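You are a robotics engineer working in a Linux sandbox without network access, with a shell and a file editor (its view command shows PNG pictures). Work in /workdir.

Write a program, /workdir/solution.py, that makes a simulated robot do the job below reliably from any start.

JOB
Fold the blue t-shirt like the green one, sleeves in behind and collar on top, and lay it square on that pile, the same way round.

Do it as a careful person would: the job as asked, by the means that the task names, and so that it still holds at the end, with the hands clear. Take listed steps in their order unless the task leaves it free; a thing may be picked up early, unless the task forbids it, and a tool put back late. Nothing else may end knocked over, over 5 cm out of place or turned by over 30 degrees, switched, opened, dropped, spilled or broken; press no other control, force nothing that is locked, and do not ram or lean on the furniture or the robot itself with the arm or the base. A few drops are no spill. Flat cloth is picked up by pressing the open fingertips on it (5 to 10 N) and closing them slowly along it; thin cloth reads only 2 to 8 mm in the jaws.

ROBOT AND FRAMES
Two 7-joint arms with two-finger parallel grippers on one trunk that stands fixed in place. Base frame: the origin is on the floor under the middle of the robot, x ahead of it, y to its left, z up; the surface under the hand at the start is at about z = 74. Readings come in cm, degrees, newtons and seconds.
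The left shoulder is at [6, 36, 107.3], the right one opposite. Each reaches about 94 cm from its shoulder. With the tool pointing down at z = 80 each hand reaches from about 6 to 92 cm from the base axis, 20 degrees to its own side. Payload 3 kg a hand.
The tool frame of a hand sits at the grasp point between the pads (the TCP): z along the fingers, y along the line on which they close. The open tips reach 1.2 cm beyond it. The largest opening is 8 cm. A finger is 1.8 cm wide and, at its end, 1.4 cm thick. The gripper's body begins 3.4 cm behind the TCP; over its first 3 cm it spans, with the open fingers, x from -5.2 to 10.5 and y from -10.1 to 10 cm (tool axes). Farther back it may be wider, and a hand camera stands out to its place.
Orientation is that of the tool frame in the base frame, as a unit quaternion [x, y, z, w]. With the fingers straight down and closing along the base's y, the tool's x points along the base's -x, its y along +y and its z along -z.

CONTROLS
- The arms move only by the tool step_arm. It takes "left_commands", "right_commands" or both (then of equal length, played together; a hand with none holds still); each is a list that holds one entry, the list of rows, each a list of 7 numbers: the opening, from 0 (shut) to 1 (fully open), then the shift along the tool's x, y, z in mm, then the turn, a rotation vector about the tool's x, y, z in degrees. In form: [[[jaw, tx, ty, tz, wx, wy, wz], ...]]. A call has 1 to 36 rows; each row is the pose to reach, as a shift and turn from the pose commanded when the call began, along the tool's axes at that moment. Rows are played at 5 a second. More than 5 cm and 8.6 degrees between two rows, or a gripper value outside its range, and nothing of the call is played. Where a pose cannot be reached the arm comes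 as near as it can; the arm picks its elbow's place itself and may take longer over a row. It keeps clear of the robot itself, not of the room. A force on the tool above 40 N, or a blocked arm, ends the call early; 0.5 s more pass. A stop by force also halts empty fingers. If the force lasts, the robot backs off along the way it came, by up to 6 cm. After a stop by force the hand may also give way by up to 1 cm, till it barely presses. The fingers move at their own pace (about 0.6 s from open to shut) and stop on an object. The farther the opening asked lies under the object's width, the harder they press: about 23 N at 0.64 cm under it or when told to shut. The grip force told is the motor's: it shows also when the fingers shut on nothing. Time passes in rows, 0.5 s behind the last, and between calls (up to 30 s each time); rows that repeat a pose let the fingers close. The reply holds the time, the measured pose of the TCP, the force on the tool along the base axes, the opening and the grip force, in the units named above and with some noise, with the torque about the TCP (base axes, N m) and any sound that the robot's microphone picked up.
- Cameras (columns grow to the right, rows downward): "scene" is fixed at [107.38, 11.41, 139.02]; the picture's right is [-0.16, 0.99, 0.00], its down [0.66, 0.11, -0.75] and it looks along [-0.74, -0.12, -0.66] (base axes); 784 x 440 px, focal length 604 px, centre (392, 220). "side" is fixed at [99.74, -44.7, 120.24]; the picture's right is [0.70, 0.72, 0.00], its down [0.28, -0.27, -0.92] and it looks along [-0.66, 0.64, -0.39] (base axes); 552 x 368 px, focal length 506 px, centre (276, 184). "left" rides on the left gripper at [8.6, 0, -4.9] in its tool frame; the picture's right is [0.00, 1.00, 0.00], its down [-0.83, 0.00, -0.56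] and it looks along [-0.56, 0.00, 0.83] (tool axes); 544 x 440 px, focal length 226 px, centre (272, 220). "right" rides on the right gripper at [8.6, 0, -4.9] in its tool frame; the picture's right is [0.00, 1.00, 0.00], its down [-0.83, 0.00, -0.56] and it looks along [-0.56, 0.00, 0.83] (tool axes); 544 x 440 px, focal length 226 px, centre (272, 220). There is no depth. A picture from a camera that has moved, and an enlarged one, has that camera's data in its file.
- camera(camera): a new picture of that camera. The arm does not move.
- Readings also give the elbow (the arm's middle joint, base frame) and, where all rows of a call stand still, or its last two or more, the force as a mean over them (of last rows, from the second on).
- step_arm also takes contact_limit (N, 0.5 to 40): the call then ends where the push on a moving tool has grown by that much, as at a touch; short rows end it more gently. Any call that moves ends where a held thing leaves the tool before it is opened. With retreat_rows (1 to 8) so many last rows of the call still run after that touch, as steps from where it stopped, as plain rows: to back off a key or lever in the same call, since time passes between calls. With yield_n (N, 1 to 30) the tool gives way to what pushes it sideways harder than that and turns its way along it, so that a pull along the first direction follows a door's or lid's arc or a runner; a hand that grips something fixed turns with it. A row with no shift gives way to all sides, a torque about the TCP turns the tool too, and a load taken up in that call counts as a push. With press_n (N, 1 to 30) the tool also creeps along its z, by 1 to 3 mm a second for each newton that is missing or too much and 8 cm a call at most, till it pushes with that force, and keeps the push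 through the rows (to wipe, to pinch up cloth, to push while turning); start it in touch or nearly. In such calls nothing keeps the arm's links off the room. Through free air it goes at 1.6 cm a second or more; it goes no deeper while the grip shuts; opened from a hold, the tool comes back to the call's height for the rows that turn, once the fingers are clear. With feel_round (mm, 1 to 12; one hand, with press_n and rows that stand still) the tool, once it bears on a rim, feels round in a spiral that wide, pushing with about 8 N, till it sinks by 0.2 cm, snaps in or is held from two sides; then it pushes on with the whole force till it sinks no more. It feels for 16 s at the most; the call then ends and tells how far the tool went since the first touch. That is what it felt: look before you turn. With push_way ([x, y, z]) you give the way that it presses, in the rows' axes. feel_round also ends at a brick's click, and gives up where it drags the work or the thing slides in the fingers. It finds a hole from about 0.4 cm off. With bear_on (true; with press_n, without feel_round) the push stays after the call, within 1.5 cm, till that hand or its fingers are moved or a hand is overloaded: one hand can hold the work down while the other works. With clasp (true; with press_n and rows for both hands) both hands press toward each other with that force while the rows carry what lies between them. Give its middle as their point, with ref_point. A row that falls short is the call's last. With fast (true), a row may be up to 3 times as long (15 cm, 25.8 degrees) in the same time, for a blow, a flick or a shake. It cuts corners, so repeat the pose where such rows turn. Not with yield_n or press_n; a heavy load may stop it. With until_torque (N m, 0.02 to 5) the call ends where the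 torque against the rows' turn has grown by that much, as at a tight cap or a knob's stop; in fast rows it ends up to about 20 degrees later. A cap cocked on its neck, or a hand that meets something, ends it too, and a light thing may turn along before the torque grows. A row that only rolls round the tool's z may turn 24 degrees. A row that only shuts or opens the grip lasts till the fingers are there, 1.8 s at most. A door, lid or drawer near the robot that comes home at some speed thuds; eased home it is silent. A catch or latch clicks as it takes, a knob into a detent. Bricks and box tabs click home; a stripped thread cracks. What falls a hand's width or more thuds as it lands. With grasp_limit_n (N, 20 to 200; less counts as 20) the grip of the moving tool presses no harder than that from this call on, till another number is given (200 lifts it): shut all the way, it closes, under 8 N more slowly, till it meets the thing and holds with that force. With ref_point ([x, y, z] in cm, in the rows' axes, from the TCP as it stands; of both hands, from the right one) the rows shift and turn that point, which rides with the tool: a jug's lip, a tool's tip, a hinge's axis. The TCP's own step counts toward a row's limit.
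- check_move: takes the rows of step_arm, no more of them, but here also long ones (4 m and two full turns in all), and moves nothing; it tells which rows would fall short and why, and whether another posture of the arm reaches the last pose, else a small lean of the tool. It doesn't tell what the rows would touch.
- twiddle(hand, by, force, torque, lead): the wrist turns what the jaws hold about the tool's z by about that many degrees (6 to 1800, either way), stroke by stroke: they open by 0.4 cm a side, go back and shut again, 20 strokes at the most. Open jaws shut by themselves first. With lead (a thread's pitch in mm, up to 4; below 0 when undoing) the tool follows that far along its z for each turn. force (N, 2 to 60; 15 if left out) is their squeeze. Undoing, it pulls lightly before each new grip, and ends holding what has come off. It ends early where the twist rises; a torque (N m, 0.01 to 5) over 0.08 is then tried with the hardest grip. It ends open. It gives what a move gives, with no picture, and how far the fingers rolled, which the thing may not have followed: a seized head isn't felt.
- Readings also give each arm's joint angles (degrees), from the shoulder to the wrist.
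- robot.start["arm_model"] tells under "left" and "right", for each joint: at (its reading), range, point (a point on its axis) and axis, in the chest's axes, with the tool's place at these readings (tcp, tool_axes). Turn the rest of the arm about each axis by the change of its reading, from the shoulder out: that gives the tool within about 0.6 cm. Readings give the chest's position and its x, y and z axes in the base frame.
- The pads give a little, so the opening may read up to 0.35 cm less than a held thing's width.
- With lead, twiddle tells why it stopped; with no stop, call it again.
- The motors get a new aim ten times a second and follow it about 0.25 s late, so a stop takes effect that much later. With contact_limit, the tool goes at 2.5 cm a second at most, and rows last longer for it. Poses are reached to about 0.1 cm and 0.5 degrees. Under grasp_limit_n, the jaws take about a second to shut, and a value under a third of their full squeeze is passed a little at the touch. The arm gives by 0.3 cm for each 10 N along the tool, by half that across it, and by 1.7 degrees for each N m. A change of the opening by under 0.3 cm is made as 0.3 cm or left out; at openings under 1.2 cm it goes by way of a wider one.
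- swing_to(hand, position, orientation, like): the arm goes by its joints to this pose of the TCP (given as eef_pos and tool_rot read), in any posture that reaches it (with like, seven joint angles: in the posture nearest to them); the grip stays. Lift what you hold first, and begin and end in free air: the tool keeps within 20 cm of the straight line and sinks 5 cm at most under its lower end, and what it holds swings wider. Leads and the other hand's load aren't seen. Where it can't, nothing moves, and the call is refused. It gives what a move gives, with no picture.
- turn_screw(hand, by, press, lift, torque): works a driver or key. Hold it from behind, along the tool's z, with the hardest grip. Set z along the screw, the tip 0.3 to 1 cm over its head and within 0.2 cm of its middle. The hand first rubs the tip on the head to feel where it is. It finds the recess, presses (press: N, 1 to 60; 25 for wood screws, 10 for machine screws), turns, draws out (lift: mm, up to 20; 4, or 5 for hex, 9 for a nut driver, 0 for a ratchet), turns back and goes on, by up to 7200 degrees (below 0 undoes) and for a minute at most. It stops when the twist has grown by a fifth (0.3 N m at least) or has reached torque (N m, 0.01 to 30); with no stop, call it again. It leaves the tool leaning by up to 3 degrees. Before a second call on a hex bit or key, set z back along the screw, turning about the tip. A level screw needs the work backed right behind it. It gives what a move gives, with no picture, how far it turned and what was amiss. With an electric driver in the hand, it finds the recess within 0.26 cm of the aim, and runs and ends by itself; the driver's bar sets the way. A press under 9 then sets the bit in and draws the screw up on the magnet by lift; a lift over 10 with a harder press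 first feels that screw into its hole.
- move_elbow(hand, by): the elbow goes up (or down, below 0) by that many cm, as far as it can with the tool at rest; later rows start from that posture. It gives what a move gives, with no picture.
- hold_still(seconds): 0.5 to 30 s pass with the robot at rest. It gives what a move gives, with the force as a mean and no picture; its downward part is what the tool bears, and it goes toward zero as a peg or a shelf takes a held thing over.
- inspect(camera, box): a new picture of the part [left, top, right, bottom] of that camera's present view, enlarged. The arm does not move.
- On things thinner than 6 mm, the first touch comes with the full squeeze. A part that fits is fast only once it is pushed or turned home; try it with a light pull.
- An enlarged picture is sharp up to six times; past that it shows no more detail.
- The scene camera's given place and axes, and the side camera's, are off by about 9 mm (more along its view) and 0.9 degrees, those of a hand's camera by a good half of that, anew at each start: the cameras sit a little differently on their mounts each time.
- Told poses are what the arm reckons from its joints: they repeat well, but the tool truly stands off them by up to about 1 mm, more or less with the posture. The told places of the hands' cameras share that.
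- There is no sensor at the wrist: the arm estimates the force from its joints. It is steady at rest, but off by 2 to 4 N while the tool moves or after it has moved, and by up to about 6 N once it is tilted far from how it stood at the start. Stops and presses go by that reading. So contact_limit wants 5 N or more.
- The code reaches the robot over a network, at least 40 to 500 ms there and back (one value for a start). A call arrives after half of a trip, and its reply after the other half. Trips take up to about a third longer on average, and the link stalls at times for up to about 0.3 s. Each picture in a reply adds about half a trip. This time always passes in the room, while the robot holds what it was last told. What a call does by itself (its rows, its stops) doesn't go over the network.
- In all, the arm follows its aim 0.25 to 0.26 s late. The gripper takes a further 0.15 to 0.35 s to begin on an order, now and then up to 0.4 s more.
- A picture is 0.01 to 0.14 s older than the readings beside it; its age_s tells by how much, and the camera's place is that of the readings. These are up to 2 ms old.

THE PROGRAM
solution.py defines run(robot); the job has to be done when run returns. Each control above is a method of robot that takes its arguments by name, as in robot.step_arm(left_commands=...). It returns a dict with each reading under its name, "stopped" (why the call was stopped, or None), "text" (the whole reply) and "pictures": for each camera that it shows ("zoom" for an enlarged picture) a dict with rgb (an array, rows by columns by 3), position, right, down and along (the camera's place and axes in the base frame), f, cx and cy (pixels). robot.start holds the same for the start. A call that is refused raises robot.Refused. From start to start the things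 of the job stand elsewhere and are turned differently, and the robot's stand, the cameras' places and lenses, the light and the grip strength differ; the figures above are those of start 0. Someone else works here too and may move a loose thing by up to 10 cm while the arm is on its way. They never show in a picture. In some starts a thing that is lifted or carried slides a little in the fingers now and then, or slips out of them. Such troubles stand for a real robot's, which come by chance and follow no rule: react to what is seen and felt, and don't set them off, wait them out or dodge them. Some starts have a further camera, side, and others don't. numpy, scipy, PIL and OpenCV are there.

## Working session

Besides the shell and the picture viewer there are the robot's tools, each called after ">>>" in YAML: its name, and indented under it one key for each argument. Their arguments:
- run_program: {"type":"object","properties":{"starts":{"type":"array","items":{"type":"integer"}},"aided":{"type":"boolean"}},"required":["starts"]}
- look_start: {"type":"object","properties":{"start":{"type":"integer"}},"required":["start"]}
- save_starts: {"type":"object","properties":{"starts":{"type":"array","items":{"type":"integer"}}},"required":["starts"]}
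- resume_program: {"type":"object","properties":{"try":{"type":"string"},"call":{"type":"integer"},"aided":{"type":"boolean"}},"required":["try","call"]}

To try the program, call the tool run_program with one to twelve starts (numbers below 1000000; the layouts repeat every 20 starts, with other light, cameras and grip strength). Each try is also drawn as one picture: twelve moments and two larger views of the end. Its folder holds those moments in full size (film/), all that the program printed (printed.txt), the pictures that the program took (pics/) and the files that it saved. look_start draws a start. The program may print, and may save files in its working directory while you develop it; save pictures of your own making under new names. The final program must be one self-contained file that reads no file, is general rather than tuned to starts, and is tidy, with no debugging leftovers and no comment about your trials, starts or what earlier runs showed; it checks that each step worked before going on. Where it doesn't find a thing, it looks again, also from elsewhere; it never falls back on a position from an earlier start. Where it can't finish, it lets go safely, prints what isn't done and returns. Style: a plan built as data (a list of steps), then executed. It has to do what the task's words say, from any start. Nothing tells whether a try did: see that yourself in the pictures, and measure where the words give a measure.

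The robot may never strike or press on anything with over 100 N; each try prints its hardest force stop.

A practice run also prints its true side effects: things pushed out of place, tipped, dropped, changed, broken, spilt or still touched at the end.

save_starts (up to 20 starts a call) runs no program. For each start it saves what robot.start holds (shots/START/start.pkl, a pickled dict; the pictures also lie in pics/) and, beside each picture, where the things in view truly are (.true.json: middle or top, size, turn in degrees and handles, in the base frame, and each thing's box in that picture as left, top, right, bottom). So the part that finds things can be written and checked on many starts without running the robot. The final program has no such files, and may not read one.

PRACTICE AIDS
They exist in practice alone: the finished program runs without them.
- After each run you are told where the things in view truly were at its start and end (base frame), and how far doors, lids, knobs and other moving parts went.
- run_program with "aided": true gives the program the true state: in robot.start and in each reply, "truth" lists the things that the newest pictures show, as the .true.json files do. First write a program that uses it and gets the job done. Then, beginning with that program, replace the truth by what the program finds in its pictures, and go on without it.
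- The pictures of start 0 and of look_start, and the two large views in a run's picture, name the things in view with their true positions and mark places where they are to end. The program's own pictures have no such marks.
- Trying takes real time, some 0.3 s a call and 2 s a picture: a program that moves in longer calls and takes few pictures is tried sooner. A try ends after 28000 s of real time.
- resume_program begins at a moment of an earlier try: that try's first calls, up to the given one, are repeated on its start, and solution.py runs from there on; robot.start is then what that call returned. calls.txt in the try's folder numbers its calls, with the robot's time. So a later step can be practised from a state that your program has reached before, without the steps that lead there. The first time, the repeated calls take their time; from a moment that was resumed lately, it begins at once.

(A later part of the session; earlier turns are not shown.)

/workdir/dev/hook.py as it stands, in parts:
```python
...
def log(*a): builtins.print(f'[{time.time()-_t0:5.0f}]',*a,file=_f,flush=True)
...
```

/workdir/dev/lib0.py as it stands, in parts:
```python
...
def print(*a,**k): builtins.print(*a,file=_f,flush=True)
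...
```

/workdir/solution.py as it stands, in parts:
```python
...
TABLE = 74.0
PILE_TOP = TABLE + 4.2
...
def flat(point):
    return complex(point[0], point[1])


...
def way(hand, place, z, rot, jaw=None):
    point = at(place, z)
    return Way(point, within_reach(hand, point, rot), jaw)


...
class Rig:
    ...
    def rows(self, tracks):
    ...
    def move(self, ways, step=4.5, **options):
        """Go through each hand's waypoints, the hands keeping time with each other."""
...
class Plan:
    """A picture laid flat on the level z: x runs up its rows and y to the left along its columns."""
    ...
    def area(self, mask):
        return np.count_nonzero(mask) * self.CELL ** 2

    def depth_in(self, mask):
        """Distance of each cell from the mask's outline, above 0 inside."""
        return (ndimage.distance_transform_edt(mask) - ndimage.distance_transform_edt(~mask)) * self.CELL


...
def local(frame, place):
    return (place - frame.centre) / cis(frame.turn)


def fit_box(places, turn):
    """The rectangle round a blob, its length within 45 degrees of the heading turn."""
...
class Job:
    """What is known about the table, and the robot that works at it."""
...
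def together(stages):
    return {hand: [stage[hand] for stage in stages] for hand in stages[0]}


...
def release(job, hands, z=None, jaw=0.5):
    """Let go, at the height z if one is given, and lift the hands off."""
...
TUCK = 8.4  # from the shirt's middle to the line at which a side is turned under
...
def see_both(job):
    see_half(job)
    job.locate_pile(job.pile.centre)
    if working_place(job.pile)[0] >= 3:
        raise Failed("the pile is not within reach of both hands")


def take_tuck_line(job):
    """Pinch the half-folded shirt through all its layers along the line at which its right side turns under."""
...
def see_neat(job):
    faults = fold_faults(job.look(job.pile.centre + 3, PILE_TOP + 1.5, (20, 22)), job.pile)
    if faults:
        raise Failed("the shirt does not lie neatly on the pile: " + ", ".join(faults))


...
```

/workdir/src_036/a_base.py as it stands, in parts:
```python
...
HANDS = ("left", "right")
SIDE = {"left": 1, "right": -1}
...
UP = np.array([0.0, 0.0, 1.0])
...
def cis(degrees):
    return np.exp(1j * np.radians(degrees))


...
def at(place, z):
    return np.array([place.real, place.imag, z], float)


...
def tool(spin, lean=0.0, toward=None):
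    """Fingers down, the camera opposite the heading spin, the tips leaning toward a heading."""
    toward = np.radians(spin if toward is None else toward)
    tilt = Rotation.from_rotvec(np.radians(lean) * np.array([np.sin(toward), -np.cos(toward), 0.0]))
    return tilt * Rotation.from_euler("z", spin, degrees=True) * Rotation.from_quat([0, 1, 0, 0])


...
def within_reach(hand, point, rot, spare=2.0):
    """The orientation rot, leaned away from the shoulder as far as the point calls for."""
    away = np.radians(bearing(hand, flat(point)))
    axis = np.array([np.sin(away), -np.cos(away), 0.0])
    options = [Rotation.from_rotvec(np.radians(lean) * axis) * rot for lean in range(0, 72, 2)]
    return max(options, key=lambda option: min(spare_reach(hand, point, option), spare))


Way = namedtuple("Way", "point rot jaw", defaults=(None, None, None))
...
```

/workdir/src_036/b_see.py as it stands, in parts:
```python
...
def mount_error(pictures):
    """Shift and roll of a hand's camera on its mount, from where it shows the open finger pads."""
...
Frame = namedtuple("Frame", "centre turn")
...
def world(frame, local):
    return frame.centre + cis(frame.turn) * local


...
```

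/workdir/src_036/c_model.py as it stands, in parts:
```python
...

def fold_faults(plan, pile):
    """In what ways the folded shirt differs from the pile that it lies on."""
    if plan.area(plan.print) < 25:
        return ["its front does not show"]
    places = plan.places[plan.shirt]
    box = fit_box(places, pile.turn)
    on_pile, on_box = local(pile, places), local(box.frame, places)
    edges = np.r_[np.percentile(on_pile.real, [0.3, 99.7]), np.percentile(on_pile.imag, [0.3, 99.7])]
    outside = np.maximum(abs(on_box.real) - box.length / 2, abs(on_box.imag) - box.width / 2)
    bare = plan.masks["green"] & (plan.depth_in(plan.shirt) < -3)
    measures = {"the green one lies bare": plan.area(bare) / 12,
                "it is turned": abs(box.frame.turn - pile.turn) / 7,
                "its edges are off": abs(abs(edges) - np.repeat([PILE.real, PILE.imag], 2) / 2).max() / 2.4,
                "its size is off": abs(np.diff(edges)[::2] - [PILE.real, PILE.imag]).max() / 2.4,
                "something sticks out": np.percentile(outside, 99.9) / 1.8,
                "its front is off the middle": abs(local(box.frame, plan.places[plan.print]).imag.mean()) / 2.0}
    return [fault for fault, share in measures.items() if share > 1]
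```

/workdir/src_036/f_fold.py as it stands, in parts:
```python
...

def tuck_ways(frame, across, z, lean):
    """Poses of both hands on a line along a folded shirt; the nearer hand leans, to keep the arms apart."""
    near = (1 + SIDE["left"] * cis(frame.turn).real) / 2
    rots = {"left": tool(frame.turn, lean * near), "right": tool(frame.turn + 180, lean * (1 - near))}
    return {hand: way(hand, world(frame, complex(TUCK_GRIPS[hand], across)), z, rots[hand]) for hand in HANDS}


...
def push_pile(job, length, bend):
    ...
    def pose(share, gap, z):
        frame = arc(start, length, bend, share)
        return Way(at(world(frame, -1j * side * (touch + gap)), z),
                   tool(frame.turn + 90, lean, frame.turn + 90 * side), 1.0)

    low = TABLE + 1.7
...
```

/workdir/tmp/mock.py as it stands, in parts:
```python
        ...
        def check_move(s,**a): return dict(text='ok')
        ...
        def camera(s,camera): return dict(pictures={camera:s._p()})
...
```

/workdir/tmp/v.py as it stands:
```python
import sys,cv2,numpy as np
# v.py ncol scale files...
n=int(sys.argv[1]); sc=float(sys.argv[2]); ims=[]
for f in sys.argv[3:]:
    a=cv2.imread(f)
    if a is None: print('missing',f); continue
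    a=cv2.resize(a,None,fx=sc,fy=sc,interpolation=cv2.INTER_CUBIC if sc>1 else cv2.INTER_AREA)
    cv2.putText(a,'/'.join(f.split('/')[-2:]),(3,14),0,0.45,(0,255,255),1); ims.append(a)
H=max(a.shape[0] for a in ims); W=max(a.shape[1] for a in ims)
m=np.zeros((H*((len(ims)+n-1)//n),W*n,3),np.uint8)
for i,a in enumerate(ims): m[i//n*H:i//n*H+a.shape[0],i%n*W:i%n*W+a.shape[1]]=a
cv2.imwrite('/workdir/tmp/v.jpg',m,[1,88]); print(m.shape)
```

View /workdir/runs/036_start70/film.png

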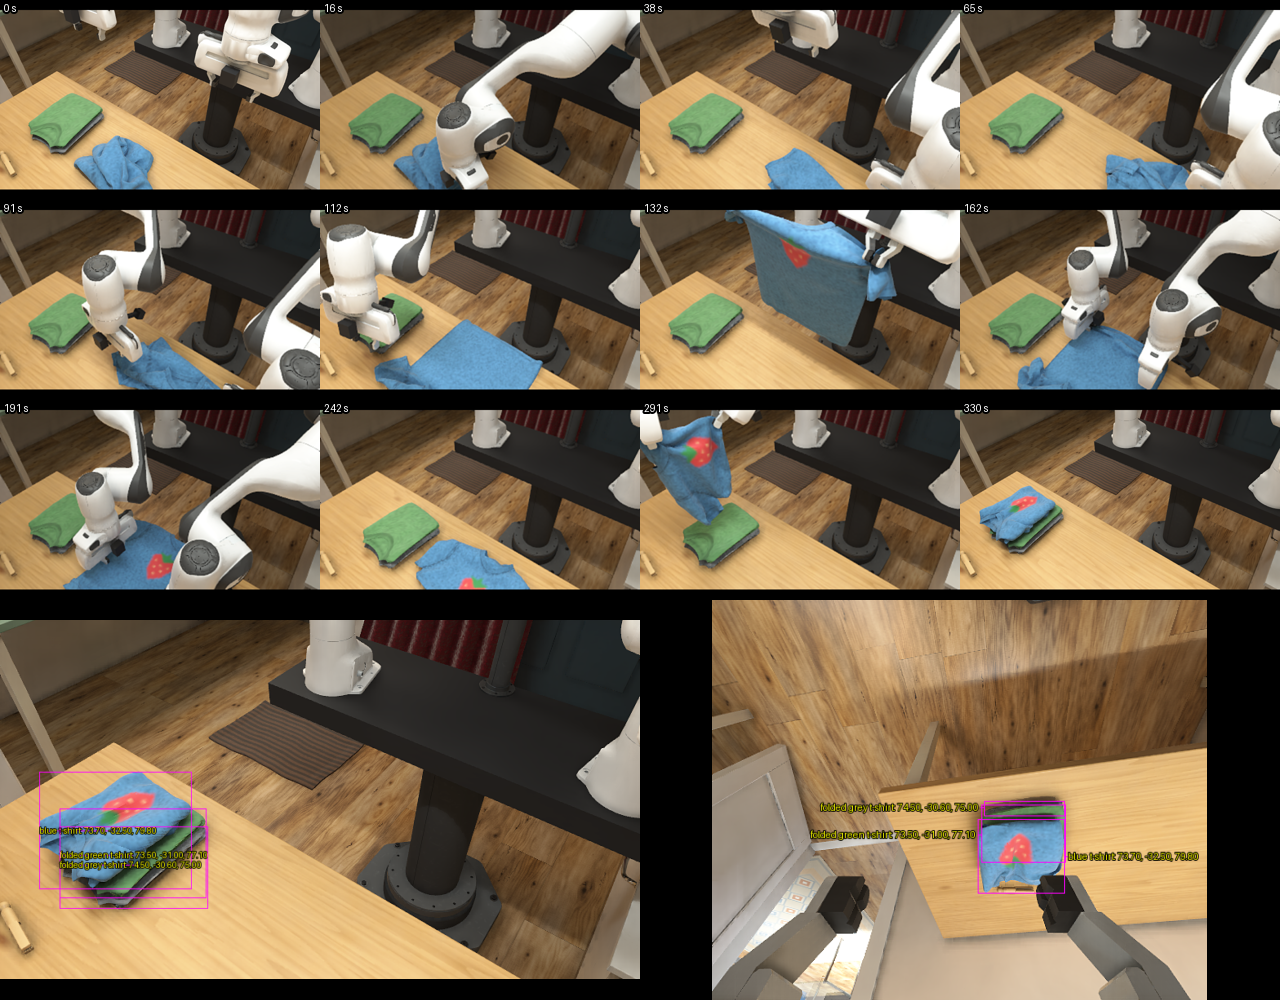

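```bash
cd /workdir; python - <<'E'
import cv2,numpy as np
a=cv2.imread('runs/036_start70/film/10_291s.png'); b=cv2.imread('runs/036_start70/film/11_330s.png'); print(a.shape)
h,w=a.shape[:2]
cv2.imwrite('tmp/v.jpg',cv2.resize(np.hstack([a[:,:w//2],b[:,:w//2]]),None,fx=2,fy=2,interpolation=cv2.INTER_CUBIC))
E
```

```text
(400, 640, 3)
```

View /workdir/tmp/v.jpg

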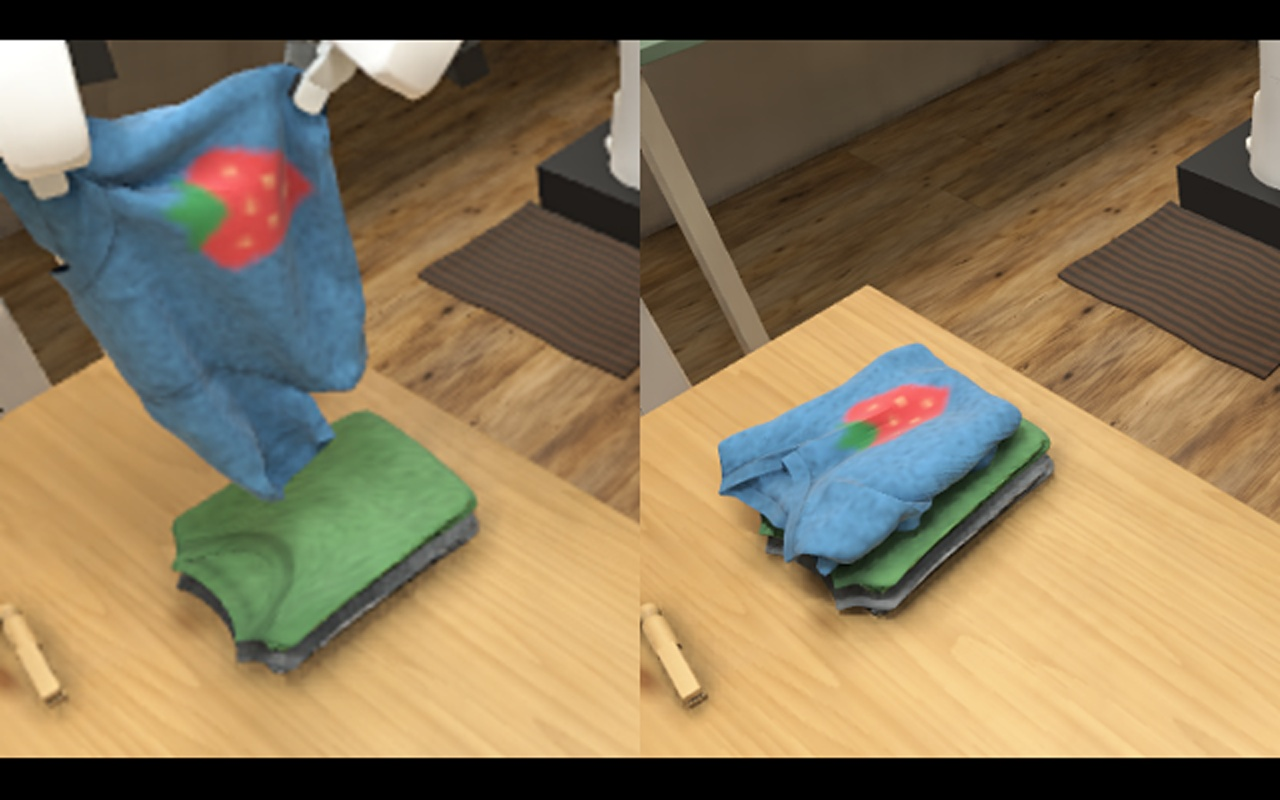

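```bash
cd /workdir; cat tmp/t5.py | head -30; cat > tmp/finals.py <<'E'
import sys,glob,json,numpy as np,cv2,os,re,pickle
G={'__name__':'s'}; exec(open('/workdir/solution.py').read(),G); globals().update({k:v for k,v in G.items() if k[0]!='_'})
def load(f):
    j=json.load(open(f[:-4]+'.json')); j['rgb']=cv2.imread(f)[:,:,::-1].copy()
    for k in ('position','right','down','along'): j[k]=np.array(j[k],float)
    return j
out=[]
for run in sorted(glob.glob('/workdir/runs/0[23]*_start*')):
    fs=sorted(glob.glob(run+'/pics/*zoom.png'),key=lambda f:int(os.path.basename(f).split('_')[0]))
    for f in fs:
        p=load(f); z=PILE_TOP+1.5
        if p['f']<380: continue
        d=p['along']+p['right']*(p['rgb'].shape[1]/2-p['cx'])/p['f']+p['down']*(p['rgb'].shape[0]/2-p['cy'])/p['f']
        c=p['position']+d*(z-p['position'][2])/d[2]
        pl=Plan(p,flat(c),z,(22,22))
        if not 280<pl.area(pl.shirt)<520 or pl.area(pl.print)<20: continue
        c=pl.places[pl.shirt].mean()
        out.append((os.path.basename(run)+'_'+os.path.basename(f)[:3],p,c)); print(out[-1][0],round(p['f']),end='; ')
pickle.dump(out,open('/workdir/tmp/finals.pkl','wb'))
E
python tmp/finals.py
```

```text
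import sys,glob,pickle,re,numpy as np
exec(''.join(open(f).read() for f in sorted(glob.glob('/workdir/src/[a-f]_*.py'))))
def plan_of(run,n):
    for l in open(f'/workdir/runs/{run}/log.txt'):
        m=re.search(rf'PLAN {n} (.*) (\{{.*\}})',l)
        if m: return Plan(pickle.load(open(f'/workdir/runs/{run}/p{n:03d}.pkl','rb')),*eval(m.group(1)),**eval(m.group(2)))
if __name__=='__main__':
  for s,ns in {0:[7,9,11],2:[7,9],3:[7,12],4:[7,13],5:[9],6:[7,13],9:[9],10:[8,9],12:[8],19:[7,11]}.items():
    for n in ns:
        p=plan_of(f'031_start{s}',n); e=56 if s in(3,10) else 51
        h=find_hem(p,e,0); print(s,n,round(p.area(p.shirt)),h and (np.round(h.centre,1),round(h.turn,1)), h and np.count_nonzero(local(h, p.places[p.print]).real < 27))
  for r,n,pile in (('031_start5',13,Frame(66.26-16.8j,-1)),('031_start12',13,Frame(71.38-22.3j,-1))):
    p=plan_of(r,n); p=Plan(p.picture,pile.centre,PILE_TOP+1.5,(20,22)); print(fold_faults(p,pile),fit_box(p.places[p.shirt],0))
023_start0_089 382; 023_start0_107 382; 025_start0_066 382; 026_start0_117 382; 026_start0_135 382; 026_start0_146 382; 030_start0_109 413; 030_start0_119 412; 031_start12_129 413; 031_start12_138 412; 031_start5_135 413; 031_start5_138 413; 033_start21_347 418; 033_start22_411 420; 033_start39_218 419; 034_start40_314 420; 034_start43_146 419; 034_start45_153 419; 034_start47_141 419; 034_start48_195 419; 034_start50_198 418; 034_start53_243 418; 034_start54_142 419; 034_start55_223 419; 034_start56_150 419; 034_start57_136 419; 034_start58_348 419; 036_start60_260 419; 036_start61_240 419; 036_start62_230 419; 036_start63_319 419; 036_start64_140 419; 036_start65_463 418; 036_start66_486 419; 036_start67_219 420; 036_start69_206 418; 036_start70_164 419; 036_start72_179 419; 036_start79_377 420; 
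```

```bash
cd /workdir; cat > tmp/crease.py <<'E'
import sys,glob,json,numpy as np,cv2,os,re,pickle
G={'__name__':'s'}; exec(open('/workdir/solution.py').read(),G); globals().update({k:v for k,v in G.items() if k[0]!='_'})
tiles=[]
for name,p,c in pickle.load(open('/workdir/tmp/finals.pkl','rb'))[8:]:
    pl=Plan(p,c,PILE_TOP+1.5,(14,12))
    lum=np.log(cv2.GaussianBlur(pl.rgb.astype(np.float32).sum(2),(0,0),0.8)+10)
    bh=cv2.morphologyEx(lum,cv2.MORPH_BLACKHAT,np.ones((9,9)))
    inner=(pl.depth_in(pl.shirt)>0.6)&(pl.depth_in(pl.masks['blue'])>0.3)
    a=pl.rgb[:,:,::-1]; b=cv2.cvtColor(np.clip(bh*inner*700,0,255).astype(np.uint8),cv2.COLOR_GRAY2BGR)
    im=cv2.resize(np.hstack([a,b]),None,fx=1.25,fy=1.25); cv2.putText(im,name,(3,12),0,0.4,(0,255,255)); tiles.append(im)
while len(tiles)%5: tiles.append(0*tiles[0])
cv2.imwrite('/workdir/tmp/v.jpg',np.vstack([np.hstack(tiles[i:i+5]) for i in range(0,len(tiles),5)]))
E
python tmp/crease.py
```

```text
(no output)
```

View /workdir/tmp/v.jpg

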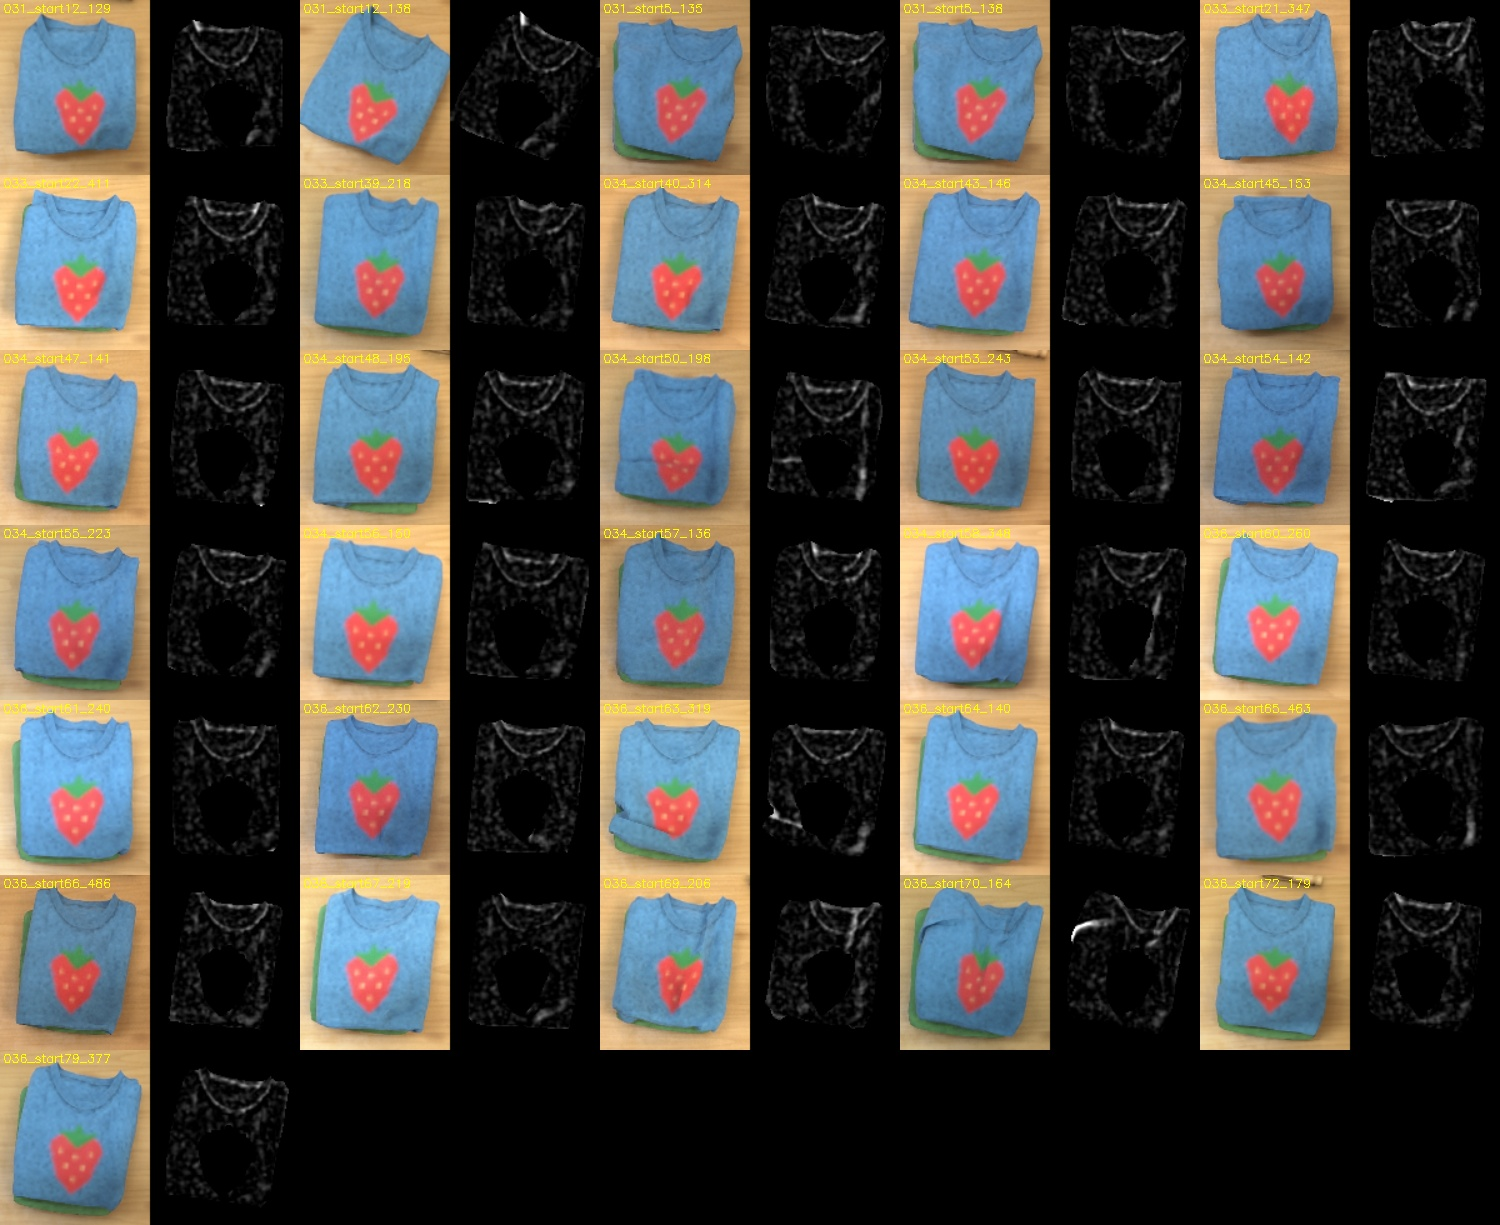

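```bash
cd /workdir; cat > tmp/crease2.py <<'E'
import sys,glob,json,numpy as np,cv2,os,re,pickle
G={'__name__':'s'}; exec(open('/workdir/solution.py').read(),G); globals().update({k:v for k,v in G.items() if k[0]!='_'})
for name,p,c in pickle.load(open('/workdir/tmp/finals.pkl','rb'))[8:]:
    pl=Plan(p,c,PILE_TOP+1.5,(16,16))
    box=fit_box(pl.places[pl.shirt],0); on=local(box.frame,pl.places)
    lum=np.log(cv2.GaussianBlur(pl.rgb.astype(np.float32).sum(2),(0,0),0.8)+10)
    bh=cv2.morphologyEx(lum,cv2.MORPH_BLACKHAT,np.ones((9,9)))
    inner=(pl.depth_in(pl.shirt)>0.8)&(pl.depth_in(pl.masks['blue'])>0.3)&(abs(on-box.length/2)>7.5)
    pr=on[pl.print]
    print(name,*[f'{pl.area(inner&(bh>t)):5.1f}' for t in (0.1,0.14,0.18,0.22)],'print area %.1f w %.1f h %.1f  tip-from-fold %.1f'%(pl.area(pl.print),np.ptp(np.percentile(pr.imag,[1,99])),np.ptp(np.percentile(pr.real,[1,99])),np.percentile(pr.real,1)+box.length/2),'fill %.3f'%(pl.area(pl.shirt)/box.length/box.width))
E
python tmp/crease2.py
```

```text
031_start12_129   1.7   0.2   0.0   0.0 print area 38.1 w 7.2 h 7.8  tip-from-fold 1.5 fill 1.000
031_start12_138   1.7   0.1   0.0   0.0 print area 38.2 w 7.3 h 7.8  tip-from-fold 1.5 fill 1.000
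031_start5_135   1.2   0.1   0.0   0.0 print area 43.8 w 7.3 h 8.2  tip-from-fold 2.2 fill 0.989
031_start5_138   1.2   0.0   0.0   0.0 print area 44.1 w 7.3 h 8.2  tip-from-fold 2.2 fill 0.989
033_start21_347   1.3   0.2   0.0   0.0 print area 41.4 w 7.2 h 8.3  tip-from-fold 2.3 fill 1.006
033_start22_411   1.0   0.0   0.0   0.0 print area 40.1 w 7.5 h 8.0  tip-from-fold 1.5 fill 1.002
033_start39_218   0.2   0.0   0.0   0.0 print area 41.9 w 7.2 h 7.9  tip-from-fold 2.5 fill 1.004
034_start40_314   4.3   1.1   0.0   0.0 print area 38.2 w 7.3 h 8.1  tip-from-fold 1.8 fill 1.002
034_start43_146   0.6   0.0   0.0   0.0 print area 44.1 w 7.5 h 8.2  tip-from-fold 2.5 fill 1.001
034_start45_153   2.0   0.2   0.0   0.0 print area 41.7 w 7.2 h 7.9  tip-from-fold 2.1 fill 0.998
034_start47_141   1.1   0.0   0.0   0.0 print area 40.8 w 7.5 h 8.3  tip-from-fold 2.2 fill 0.998
034_start48_195   1.9   0.3   0.1   0.0 print area 41.1 w 7.7 h 8.3  tip-from-fold 1.9 fill 1.000
034_start50_198   7.4   3.0   0.8   0.3 print area 38.2 w 7.5 h 7.2  tip-from-fold 1.7 fill 1.002
034_start53_243   2.4   0.3   0.0   0.0 print area 39.1 w 7.5 h 8.1  tip-from-fold 1.9 fill 1.004
034_start54_142   4.2   0.4   0.0   0.0 print area 44.1 w 7.3 h 8.1  tip-from-fold 1.8 fill 1.000
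034_start55_223   1.6   0.0   0.0   0.0 print area 46.8 w 7.4 h 8.4  tip-from-fold 1.8 fill 1.004
034_start56_150   1.6   0.0   0.0   0.0 print area 43.2 w 7.8 h 8.5  tip-from-fold 1.6 fill 1.004
034_start57_136   0.9   0.0   0.0   0.0 print area 42.8 w 7.2 h 8.1  tip-from-fold 2.6 fill 1.003
034_start58_348   4.2   1.6   0.5   0.0 print area 46.6 w 7.3 h 8.6  tip-from-fold 2.7 fill 1.003
036_start60_260   0.6   0.0   0.0   0.0 print area 45.3 w 7.5 h 8.1  tip-from-fold 3.4 fill 1.004
036_start61_240   0.3   0.0   0.0   0.0 print area 48.5 w 7.8 h 8.2  tip-from-fold 2.3 fill 1.012
036_start62_230   1.6   0.1   0.0   0.0 print area 44.9 w 7.3 h 8.2  tip-from-fold 3.2 fill 1.002
036_start63_319   8.0   3.5   1.2   0.6 print area 37.0 w 7.7 h 7.3  tip-from-fold 2.7 fill 0.997
036_start64_140   0.8   0.0   0.0   0.0 print area 43.5 w 7.4 h 8.1  tip-from-fold 2.6 fill 1.004
036_start65_463   3.8   1.6   0.3   0.0 print area 46.5 w 7.8 h 8.6  tip-from-fold 2.9 fill 1.008
036_start66_486   1.0   0.0   0.0   0.0 print area 38.4 w 7.3 h 8.1  tip-from-fold 2.9 fill 1.003
036_start67_219   2.4   0.4   0.0   0.0 print area 44.5 w 7.4 h 8.5  tip-from-fold 3.1 fill 1.003
036_start69_206   2.9   0.1   0.0   0.0 print area 33.8 w 6.6 h 8.0  tip-from-fold 2.6 fill 1.002
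036_start70_164   4.8   3.6   2.8   2.2 print area 41.0 w 6.6 h 8.3  tip-from-fold 2.9 fill 0.995
036_start72_179   0.8   0.0   0.0   0.0 print area 39.0 w 7.4 h 8.2  tip-from-fold 3.0 fill 1.007
036_start79_377   0.5   0.0   0.0   0.0 print area 44.8 w 7.6 h 8.1  tip-from-fold 2.2 fill 1.004
```

```bash
cd /workdir; cat > tmp/ed.py <<'E'
def sub(f,a,b):
    f='/workdir/src/'+f; s=open(f).read(); assert s.count(a)==1,(f,a,s.count(a)); open(f,'w').write(s.replace(a,b))
E
python - <<'E'
exec(open('/workdir/tmp/ed.py').read())
sub('c_model.py','''def fold_faults(plan, pile):''','''def pleats(plan, box):
    """The area of the dark lines on a folded shirt, away from its collar."""
    bright = np.log(cv2.GaussianBlur(plan.rgb.astype(np.float32).sum(2), (0, 0), 0.8) + 10)
    lines = cv2.morphologyEx(bright, cv2.MORPH_BLACKHAT, np.ones((9, 9))) > 0.14
    plain = (plan.depth_in(plan.shirt) > 0.8) & (plan.depth_in(plan.masks["blue"]) > 0.3)
    return plan.area(lines & plain & (abs(plan.places - world(box.frame, box.length / 2)) > 7.5))


def fold_faults(plan, pile):''')
sub('c_model.py','''                "something sticks out"''','''                "it has a pleat": pleats(plan, box) / 2.4,
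                "something sticks out"''')
sub('f_fold.py','''        return Way(at(world(frame, -1j * side * (touch + gap)), z),
                   tool(frame.turn + 90, lean, frame.turn + 90 * side), 1.0)
''','''        point = at(world(frame, -1j * side * (touch + gap)), z)
        rot = within_reach("right", point, tool(frame.turn + 90, lean, frame.turn + 90 * side), 0.8)
        return Way(point + 4.7 * abs(rot.apply([0, 1, 0])[2]) * UP, rot, 1.0)
''')
sub('f_fold.py','''def tuck_ways(frame, across, z, lean):
    """Poses of both hands on a line along a folded shirt; the nearer hand leans, to keep the arms apart."""
    near = (1 + SIDE["left"] * cis(frame.turn).real) / 2
    rots = {"left": tool(frame.turn, lean * near), "right": tool(frame.turn + 180, lean * (1 - near))}
''','''def tuck_ways(frame, across, z, lean, roll=0.0):
    """Poses of both hands on a line along a folded shirt.

    The nearer hand leans along the line, to keep the arms apart. The left one also rolls about
    the line, which gives it reach without twisting the cloth.
    """
    near = (1 + cis(frame.turn).real) / 2
    rolled = Rotation.from_rotvec(-roll * near * at(cis(frame.turn), 0), degrees=True)
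    rots = {"left": rolled * tool(frame.turn, lean * near), "right": tool(frame.turn + 180, lean * (1 - near))}
''')
E
cat > tmp/ctx.py <<'E'
import sys,glob,json,numpy as np,cv2,os
G={'__name__':'s'}; exec(''.join(open(f).read() for f in sorted(glob.glob('/workdir/src/[a-f]_*.py'))),G); globals().update({k:v for k,v in G.items() if k[0]!='_'})
def load(f):
    j=json.load(open(f[:-4]+'.json')); j['rgb']=cv2.imread(f)[:,:,::-1].copy()
    for k in ('position','right','down','along'): j[k]=np.array(j[k],float)
    return j
def mounts(run):
    out={}
    for h in HANDS:
        fs=sorted(glob.glob(f'/workdir/runs/{run}/pics/00?_{h}.png')); e=mount_error([load(f) for f in fs]); out[h]=(e[0].round(3).tolist(),round(float(e[1]),4))
    return out
if __name__=='__main__':
    for r in sys.argv[1:]: print(r,mounts(r))
E
python tmp/ctx.py 036_start70 036_start63 036_start69
python - <<'E'
exec(open('/workdir/tmp/ctx.py').read().split("if __name__")[0])
def inplane(frame,rot):
    a=rot.apply(UP); l=complex(a[0],a[1])/cis(frame.turn)
    return np.degrees(np.arcsin(l.real)).round(), np.degrees(np.arctan2(l.imag,-a[2])).round()
pile=Frame(74.3-21.5j,-7)
for lean,roll in ((45,0),(25,0),(25,30),(25,45),(15,45),(10,50)):
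    print(lean,roll,[[inplane(pile,w.rot) for w in tuck_ways(pile,a,PILE_TOP+h,lean,roll).values()] for a,h in ((-5,35),(-5,31),(12,17),(2,12),(-7.2,3.8))].__repr__().replace('np.float64',''))
E
```

```text
036_start70 {'left': ([0.312, 0.003, -0.408], 0.0), 'right': ([0.335, -0.221, 0.077], 0.0068)}
036_start63 {'left': ([0.238, 0.023, -0.111], -0.0014), 'right': ([-0.173, 0.232, 0.494], 0.0026)}
036_start69 {'left': ([-0.366, -0.36, 0.13], -0.0134), 'right': ([0.187, 0.123, -1.276], -0.0108)}
45 0 [[((45.0), (0.0)), ((6.0), (1.0))], [((45.0), (0.0)), ((2.0), (0.0))], [((45.0), (0.0)), ((7.0), (3.0))], [((45.0), (0.0)), ((-0.0), (0.0))], [((45.0), (0.0)), ((-0.0), (0.0))]]
25 0 [[((33.0), (-7.0)), ((4.0), (1.0))], [((31.0), (-5.0)), ((2.0), (0.0))], [((25.0), (0.0)), ((7.0), (3.0))], [((25.0), (0.0)), ((-0.0), (0.0))], [((32.0), (-7.0)), ((-0.0), (0.0))]]
25 30 [[((25.0), (-30.0)), ((4.0), (1.0))], [((25.0), (-30.0)), ((2.0), (0.0))], [((25.0), (-30.0)), ((7.0), (3.0))], [((25.0), (-30.0)), ((-0.0), (0.0))], [((25.0), (-30.0)), ((-0.0), (0.0))]]
25 45 [[((25.0), (-45.0)), ((4.0), (1.0))], [((25.0), (-45.0)), ((2.0), (0.0))], [((25.0), (-45.0)), ((7.0), (3.0))], [((25.0), (-45.0)), ((-0.0), (0.0))], [((25.0), (-45.0)), ((-0.0), (0.0))]]
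15 45 [[((15.0), (-45.0)), ((4.0), (1.0))], [((15.0), (-45.0)), ((2.0), (0.0))], [((15.0), (-45.0)), ((7.0), (3.0))], [((15.0), (-45.0)), ((-0.0), (0.0))], [((15.0), (-45.0)), ((-0.0), (0.0))]]
10 50 [[((10.0), (-50.0)), ((4.0), (1.0))], [((10.0), (-50.0)), ((2.0), (0.0))], [((10.0), (-50.0)), ((7.0), (3.0))], [((10.0), (-50.0)), ((-0.0), (0.0))], [((10.0), (-50.0)), ((-0.0), (0.0))]]
```

```bash
cd /workdir; cat > dev/exp_tuck.py <<'E'

def snap(rig,tag):
    for cam in ('scene','side'):
        if cam=='side' and not SIDECAM: continue
        try:
            p=rig.robot.camera(camera=cam)['pictures'][cam]; cv2.imwrite(f'{cam}_{tag}.png',p['rgb'][:,:,::-1])
        except rig.robot.Refused: pass
SIDECAM=True
def lay_on_pile(job):
    rig, shirt = job.rig, job.shirt
    pile = Frame(world(job.pile, 0.4), job.pile.turn)
    take_tuck_line(job)
    start, end = world(shirt, -1j * TUCK), world(pile, -5j)
    frames = [Frame(start + (end - start) * share, shirt.turn + (pile.turn - shirt.turn) * share)
              for share in np.linspace(0, 1, 9)]
    def build(high,low,roll):
        carry = [tuck_ways(shirt, -TUCK + 3, TABLE + 22, low)]
        carry += [tuck_ways(frame, 0, PILE_TOP + 35, high, roll) for frame in frames]
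        lay = [tuck_ways(pile, across, PILE_TOP + height, high if height > 20 else low, roll*share)
               for across, height, share in ((-5, 31,1), (12, 17,0.5), (2, 12,0.4), (-5.2, 5.5,0.1), (-7.2, 3.8,0))]
        return carry,lay
    good=None
    for option in OPTIONS:
        carry,lay=build(*option)
        t=rig.robot.check_move(**rig.rows(together(carry+lay)))['text']; log('CHECK',option,t[:700].replace('\n',' | '))
        if good is None and 'short' not in t: good=option
    log('USING',good)
    carry,lay=build(*good)
    rig.move(together(carry + carry[-1:] * 4), step=3)
    snap(rig,'hang')
    rig.move(together(lay[:2]), step=2)
    snap(rig,'touch')
    rig.move(together(lay[2:]), step=2)
    snap(rig,'laid')
    release(job, HANDS, jaw=0.4)
    rig.move({"left": [way("left", world(pile, -22 + 20j), TABLE + 26, tool(pile.turn, 25))]})

def run(robot):
    try:
        job=Job(robot); job.rig.mount={h:(np.array(m[0]),m[1]) for h,m in MOUNT.items()}
        job.edge,job.pile,job.collar,job.shirt=STATE
        see_both(job); lay_on_pile(job); see_neat(job)
    except Exception: log(traceback.format_exc())
    log('END')
E
cat src/[a-f]_*.py dev/hook.py dev/exp_tuck.py > solution.py; cat >> solution.py <<'E'
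MOUNT={'left': ([0.312, 0.003, -0.408], 0.0), 'right': ([0.335, -0.221, 0.077], 0.0068)}
STATE=(56.0,Frame(73.5-23j,-8),-180,Frame(70.5+9j,-180))
OPTIONS=[(20,25,40),(25,25,30),(25,25,45),(30,30,30),(35,30,20),(35,30,0),(45,30,0)]
E
```

```text
(no output)
```

>>> resume_program:
  try: "036_start70"
  call: 99

```text
start 70: the program ran to its end; ended at 309 s after 40 calls; force stops 0; side effects: wh pile was pushed out of place; picture: runs/037_start70/film.png
truly, at the start (base frame, cm): blue t-shirt middle [76.2, -3.7, 76.6], its own corners (two of the hem, then the upper outer ends) [[77.7, -4.8, 74.1], [76.0, 1.6, 74.1], [74.8, 5.7, 74.5], [80.5, -12.6, 74.1]], the middle of its top edge [79.2, 7.4, 74.1], 24% lying open; folded green t-shirt middle [73.4, -30.9, 77.1], turned -86.0 degrees; folded grey t-shirt middle [74.6, -30.3, 75.0], turned -89.0 degrees
truly, at the end (base frame, cm): blue t-shirt middle [73.0, -23.6, 79.7], its own corners (two of the hem, then the upper outer ends) [[81.9, -24.3, 78.3], [75.8, -29.3, 79.7], [77.1, -21.7, 79.1], [72.5, -23.9, 78.2]], the middle of its top edge [83.0, -25.0, 78.6], 26% lying open; folded green t-shirt middle [73.8, -22.6, 77.1], turned -97.0 degrees; folded grey t-shirt middle [74.7, -23.0, 75.0], turned -98.0 degrees
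```

```bash
cd /workdir; cut -c1-420 runs/037_start70/log.txt | tail -42; python tmp/v.py 3 0.8 runs/037_start70/s*_hang.png runs/037_start70/s*_touch.png runs/037_start70/s*_laid.png $(ls runs/037_start70/pics/*zoom.png | tail -1)
```

```text
[  607] 238s swing swing<look<see_half r:[67.5,9.0,112.0]F[1,0,0]w8.00q[32,40,5,55,3,80,35] 
[  608] PIC p001 look<see_half<see_both
[  608] PLAN 1 ((76.5+9j), 74.7, (22, 30)) {}
[  608] SEE find_half ((83.3+9.1j) -180.0)
[  610] 240s swing swing<look<locate_pile r:[64.4,-22.9,112.0]F[0,-2,0]w8.00q[0,14,14,92,-1,84,14] 
[  611] PIC p002 look<locate_pile<see_both
[  611] PLAN 2 ((73.5-23j), 78.0, (24, 26)) {}
[  611] SEE find_pile ((74-22.7j) -6.5)
[  612] 243s swing swing<take_tuck_line<lay_on_pile r:[44.0,-41.9,106.0]F[0,0,0]w8.00q[-10,-28,1,148,1,60,-1] 
[  615] 247s swing swing<take_tuck_line<lay_on_pile l:[68.0,29.4,100.0]F[-1,0,1]w3.20q[-28,21,38,106,-15,58,-154] 
[  617] 251s swing swing<take_tuck_line<lay_on_pile r:[55.8,5.4,100.0]F[2,2,0]w8.00q[14,16,29,115,-41,38,71] 
[  618] 252s step_ take_tuck_line<lay_on_pile<run l:[81.2,17.6,88.1]F[0,2,0]w3.20q[-4,59,31,61,-28,66,-155] 
[  618] FOLLOW True
[  621] 256s step_ take<take_tuck_line<lay_on_pile l:[81.2,17.5,83.1]F[1,-2,3]w5.30q[-18,80,68,58,-69,77,-144] r:[65.0,17.6,83.0]F[1,-1,0]w5.30q[31,58,20,73,-52,42,76] 
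[  624] 257s step_ take<take_tuck_line<lay_on_pile l:[81.3,17.6,76.0]F[0,0,3]w5.30q[-15,86,64,53,-70,72,-146] r:[65.0,17.5,76.0]F[1,1,4]w5.30q[33,66,16,68,-53,38,78] 
[  664] 265s step_ pinch<take<take_tuck_line l:[81.4,17.5,75.6]F[3,0,7]w0.86q[-14,86,63,52,-70,71,-146] r:[65.3,17.6,76.0]F[0,-1,10]w0.70q[33,66,16,67,-53,38,77]  the right wrist leant on something, up to 11 N
[  672] 267s step_ take<take_tuck_line<lay_on_pile l:[81.1,17.5,78.4]F[-2,0,0]w0.82q[-16,83,63,56,-68,73,-145] r:[64.8,17.4,78.4]F[1,0,1]w0.43q[32,62,17,71,-52,39,77] 
[  702] 273s step_ take<take_tuck_line<lay_on_pile r:[64.8,17.4,78.4]F[1,0,2]w5.85q[32,62,16,71,-52,39,77] 
[  707] 274s step_ take<take_tuck_line<lay_on_pile r:[64.9,17.4,75.8]F[0,0,8]w5.85q[34,66,15,68,-52,38,77] 
[  724] 277s step_ pinch<take<take_tuck_line r:[65.0,17.5,75.8]F[0,-2,10]w0.66q[34,66,15,68,-52,38,77] 
[  731] 278s step_ take<take_tuck_line<lay_on_pile r:[64.7,17.4,78.3]F[1,-1,0]w0.66q[33,62,16,71,-51,38,77] 
[  743] CHECK (20, 25, 40) left hand would fall short: row 3, 10, 12 (row 3: the arm would meet the other arm; short by 1.9 cm and 19.0 degrees; another posture of the arm reaches the last pose) | right hand would fall short: row 1, 2, 3, 12 (row 1: the arm would meet the other arm; short by 8.0 cm and 0.0 degrees; another posture of the arm reaches the last pose)
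[  754] CHECK (25, 25, 30) left hand would fall short: row 3, 10, 12 (row 3: the arm would meet the other arm; short by 1.9 cm and 19.0 degrees; another posture of the arm reaches the last pose) | right hand would fall short: row 1, 2, 3 (row 1: the arm would meet the other arm; short by 8.0 cm and 0.0 degrees; another posture of the arm reaches the last pose)
[  765] CHECK (25, 25, 45) left hand would fall short: row 3, 10, 12 (row 3: the arm would meet the other arm; short by 1.9 cm and 19.0 degrees; another posture of the arm reaches the last pose) | right hand would fall short: row 1, 2, 3, 12 (row 1: the arm would meet the other arm; short by 8.0 cm and 0.0 degrees; another posture of the arm reaches the last pose)
[  774] CHECK (30, 30, 30) left hand would fall short: row 10, 12 (row 10: the arm is stretched; short by 7.4 cm and 272.0 degrees; another posture of the arm reaches the last pose) | right hand would fall short: row 2, 3 (row 2: the arm would meet the other arm; short by 13.5 cm and 0.0 degrees; another posture of the arm reaches the last pose)
[  775] CHECK (35, 30, 20) right hand would fall short: row 2 (row 2: the arm would meet the other arm; short by 11.3 cm and 4.0 degrees; another posture of the arm reaches the last pose)
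[  777] CHECK (35, 30, 0) right hand would fall short: row 2 (row 2: the arm would meet the other arm; short by 11.3 cm and 4.0 degrees; another posture of the arm reaches the last pose)
[  778] CHECK (45, 30, 0) every row is in reach
[  778] USING (45, 30, 0)
[  845] 287s step_ lay_on_pile<run<<module> l:[64.8,-22.0,112.8]F[0,-1,-1]w0.51q[16,42,46,73,-69,50,63] r:[80.2,-26.9,112.6]F[-1,1,-1]w0.59q[-22,48,55,57,-38,87,-141] 
[  858] 288s step_ lay_on_pile<run<<module> l:[64.5,-26.4,112.8]F[2,-2,2]w0.51q[31,51,40,54,-72,62,70] r:[80.7,-28.4,112.6]F[-1,1,1]w0.59q[-24,48,56,58,-39,86,-153] 
[  887] 292s step_ lay_on_pile<run<<module> l:[66.4,-9.6,94.8]F[0,-1,2]w0.51q[4,44,44,92,-68,44,73] r:[82.7,-11.6,94.6]F[0,0,0]w0.59q[-8,63,50,56,-47,69,-140] 
[  915] 296s step_ lay_on_pile<run<<module> l:[64.2,-28.7,81.7]F[0,-2,3]w0.51q[35,75,29,51,-80,38,89] r:[80.4,-30.6,81.5]F[0,0,2]w0.59q[-27,67,48,71,-50,64,-148] 
[  936] 298s step_ release<lay_on_pile<run l:[64.0,-28.6,91.3]F[0,-2,1]w3.20q[31,64,35,59,-78,43,86] r:[80.2,-30.7,90.8]F[0,-1,0]w3.20q[-28,59,52,72,-45,70,-149] 
[  939] 300s step_ lay_on_pile<run<<module> l:[54.8,-0.2,99.6]F[1,-1,2]w3.20q[-17,14,55,125,-47,32,66] 
[  942] 303s swing swing<rest<look l:[44.0,42.1,105.9]F[2,0,1]w3.20q[-9,-28,0,148,0,60,0] 
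[  945] 308s swing swing<look<see_neat r:[68.1,-22.6,112.0]F[0,-1,0]w3.20q[-1,22,16,81,-3,88,14] 
[  947] 309s step_ swing<look<see_neat r:[68.1,-22.6,112.0]F[0,-1,0]w7.96q[-1,22,16,81,-3,88,14] 
[  948] PIC p003 look<see_neat<run
[  948] PLAN 3 ((77.01908432088001-22.65160735102787j), 79.7, (20, 22)) {}
[  948] SEE fold_faults []
[  948] END
(1056, 1881, 3)
```

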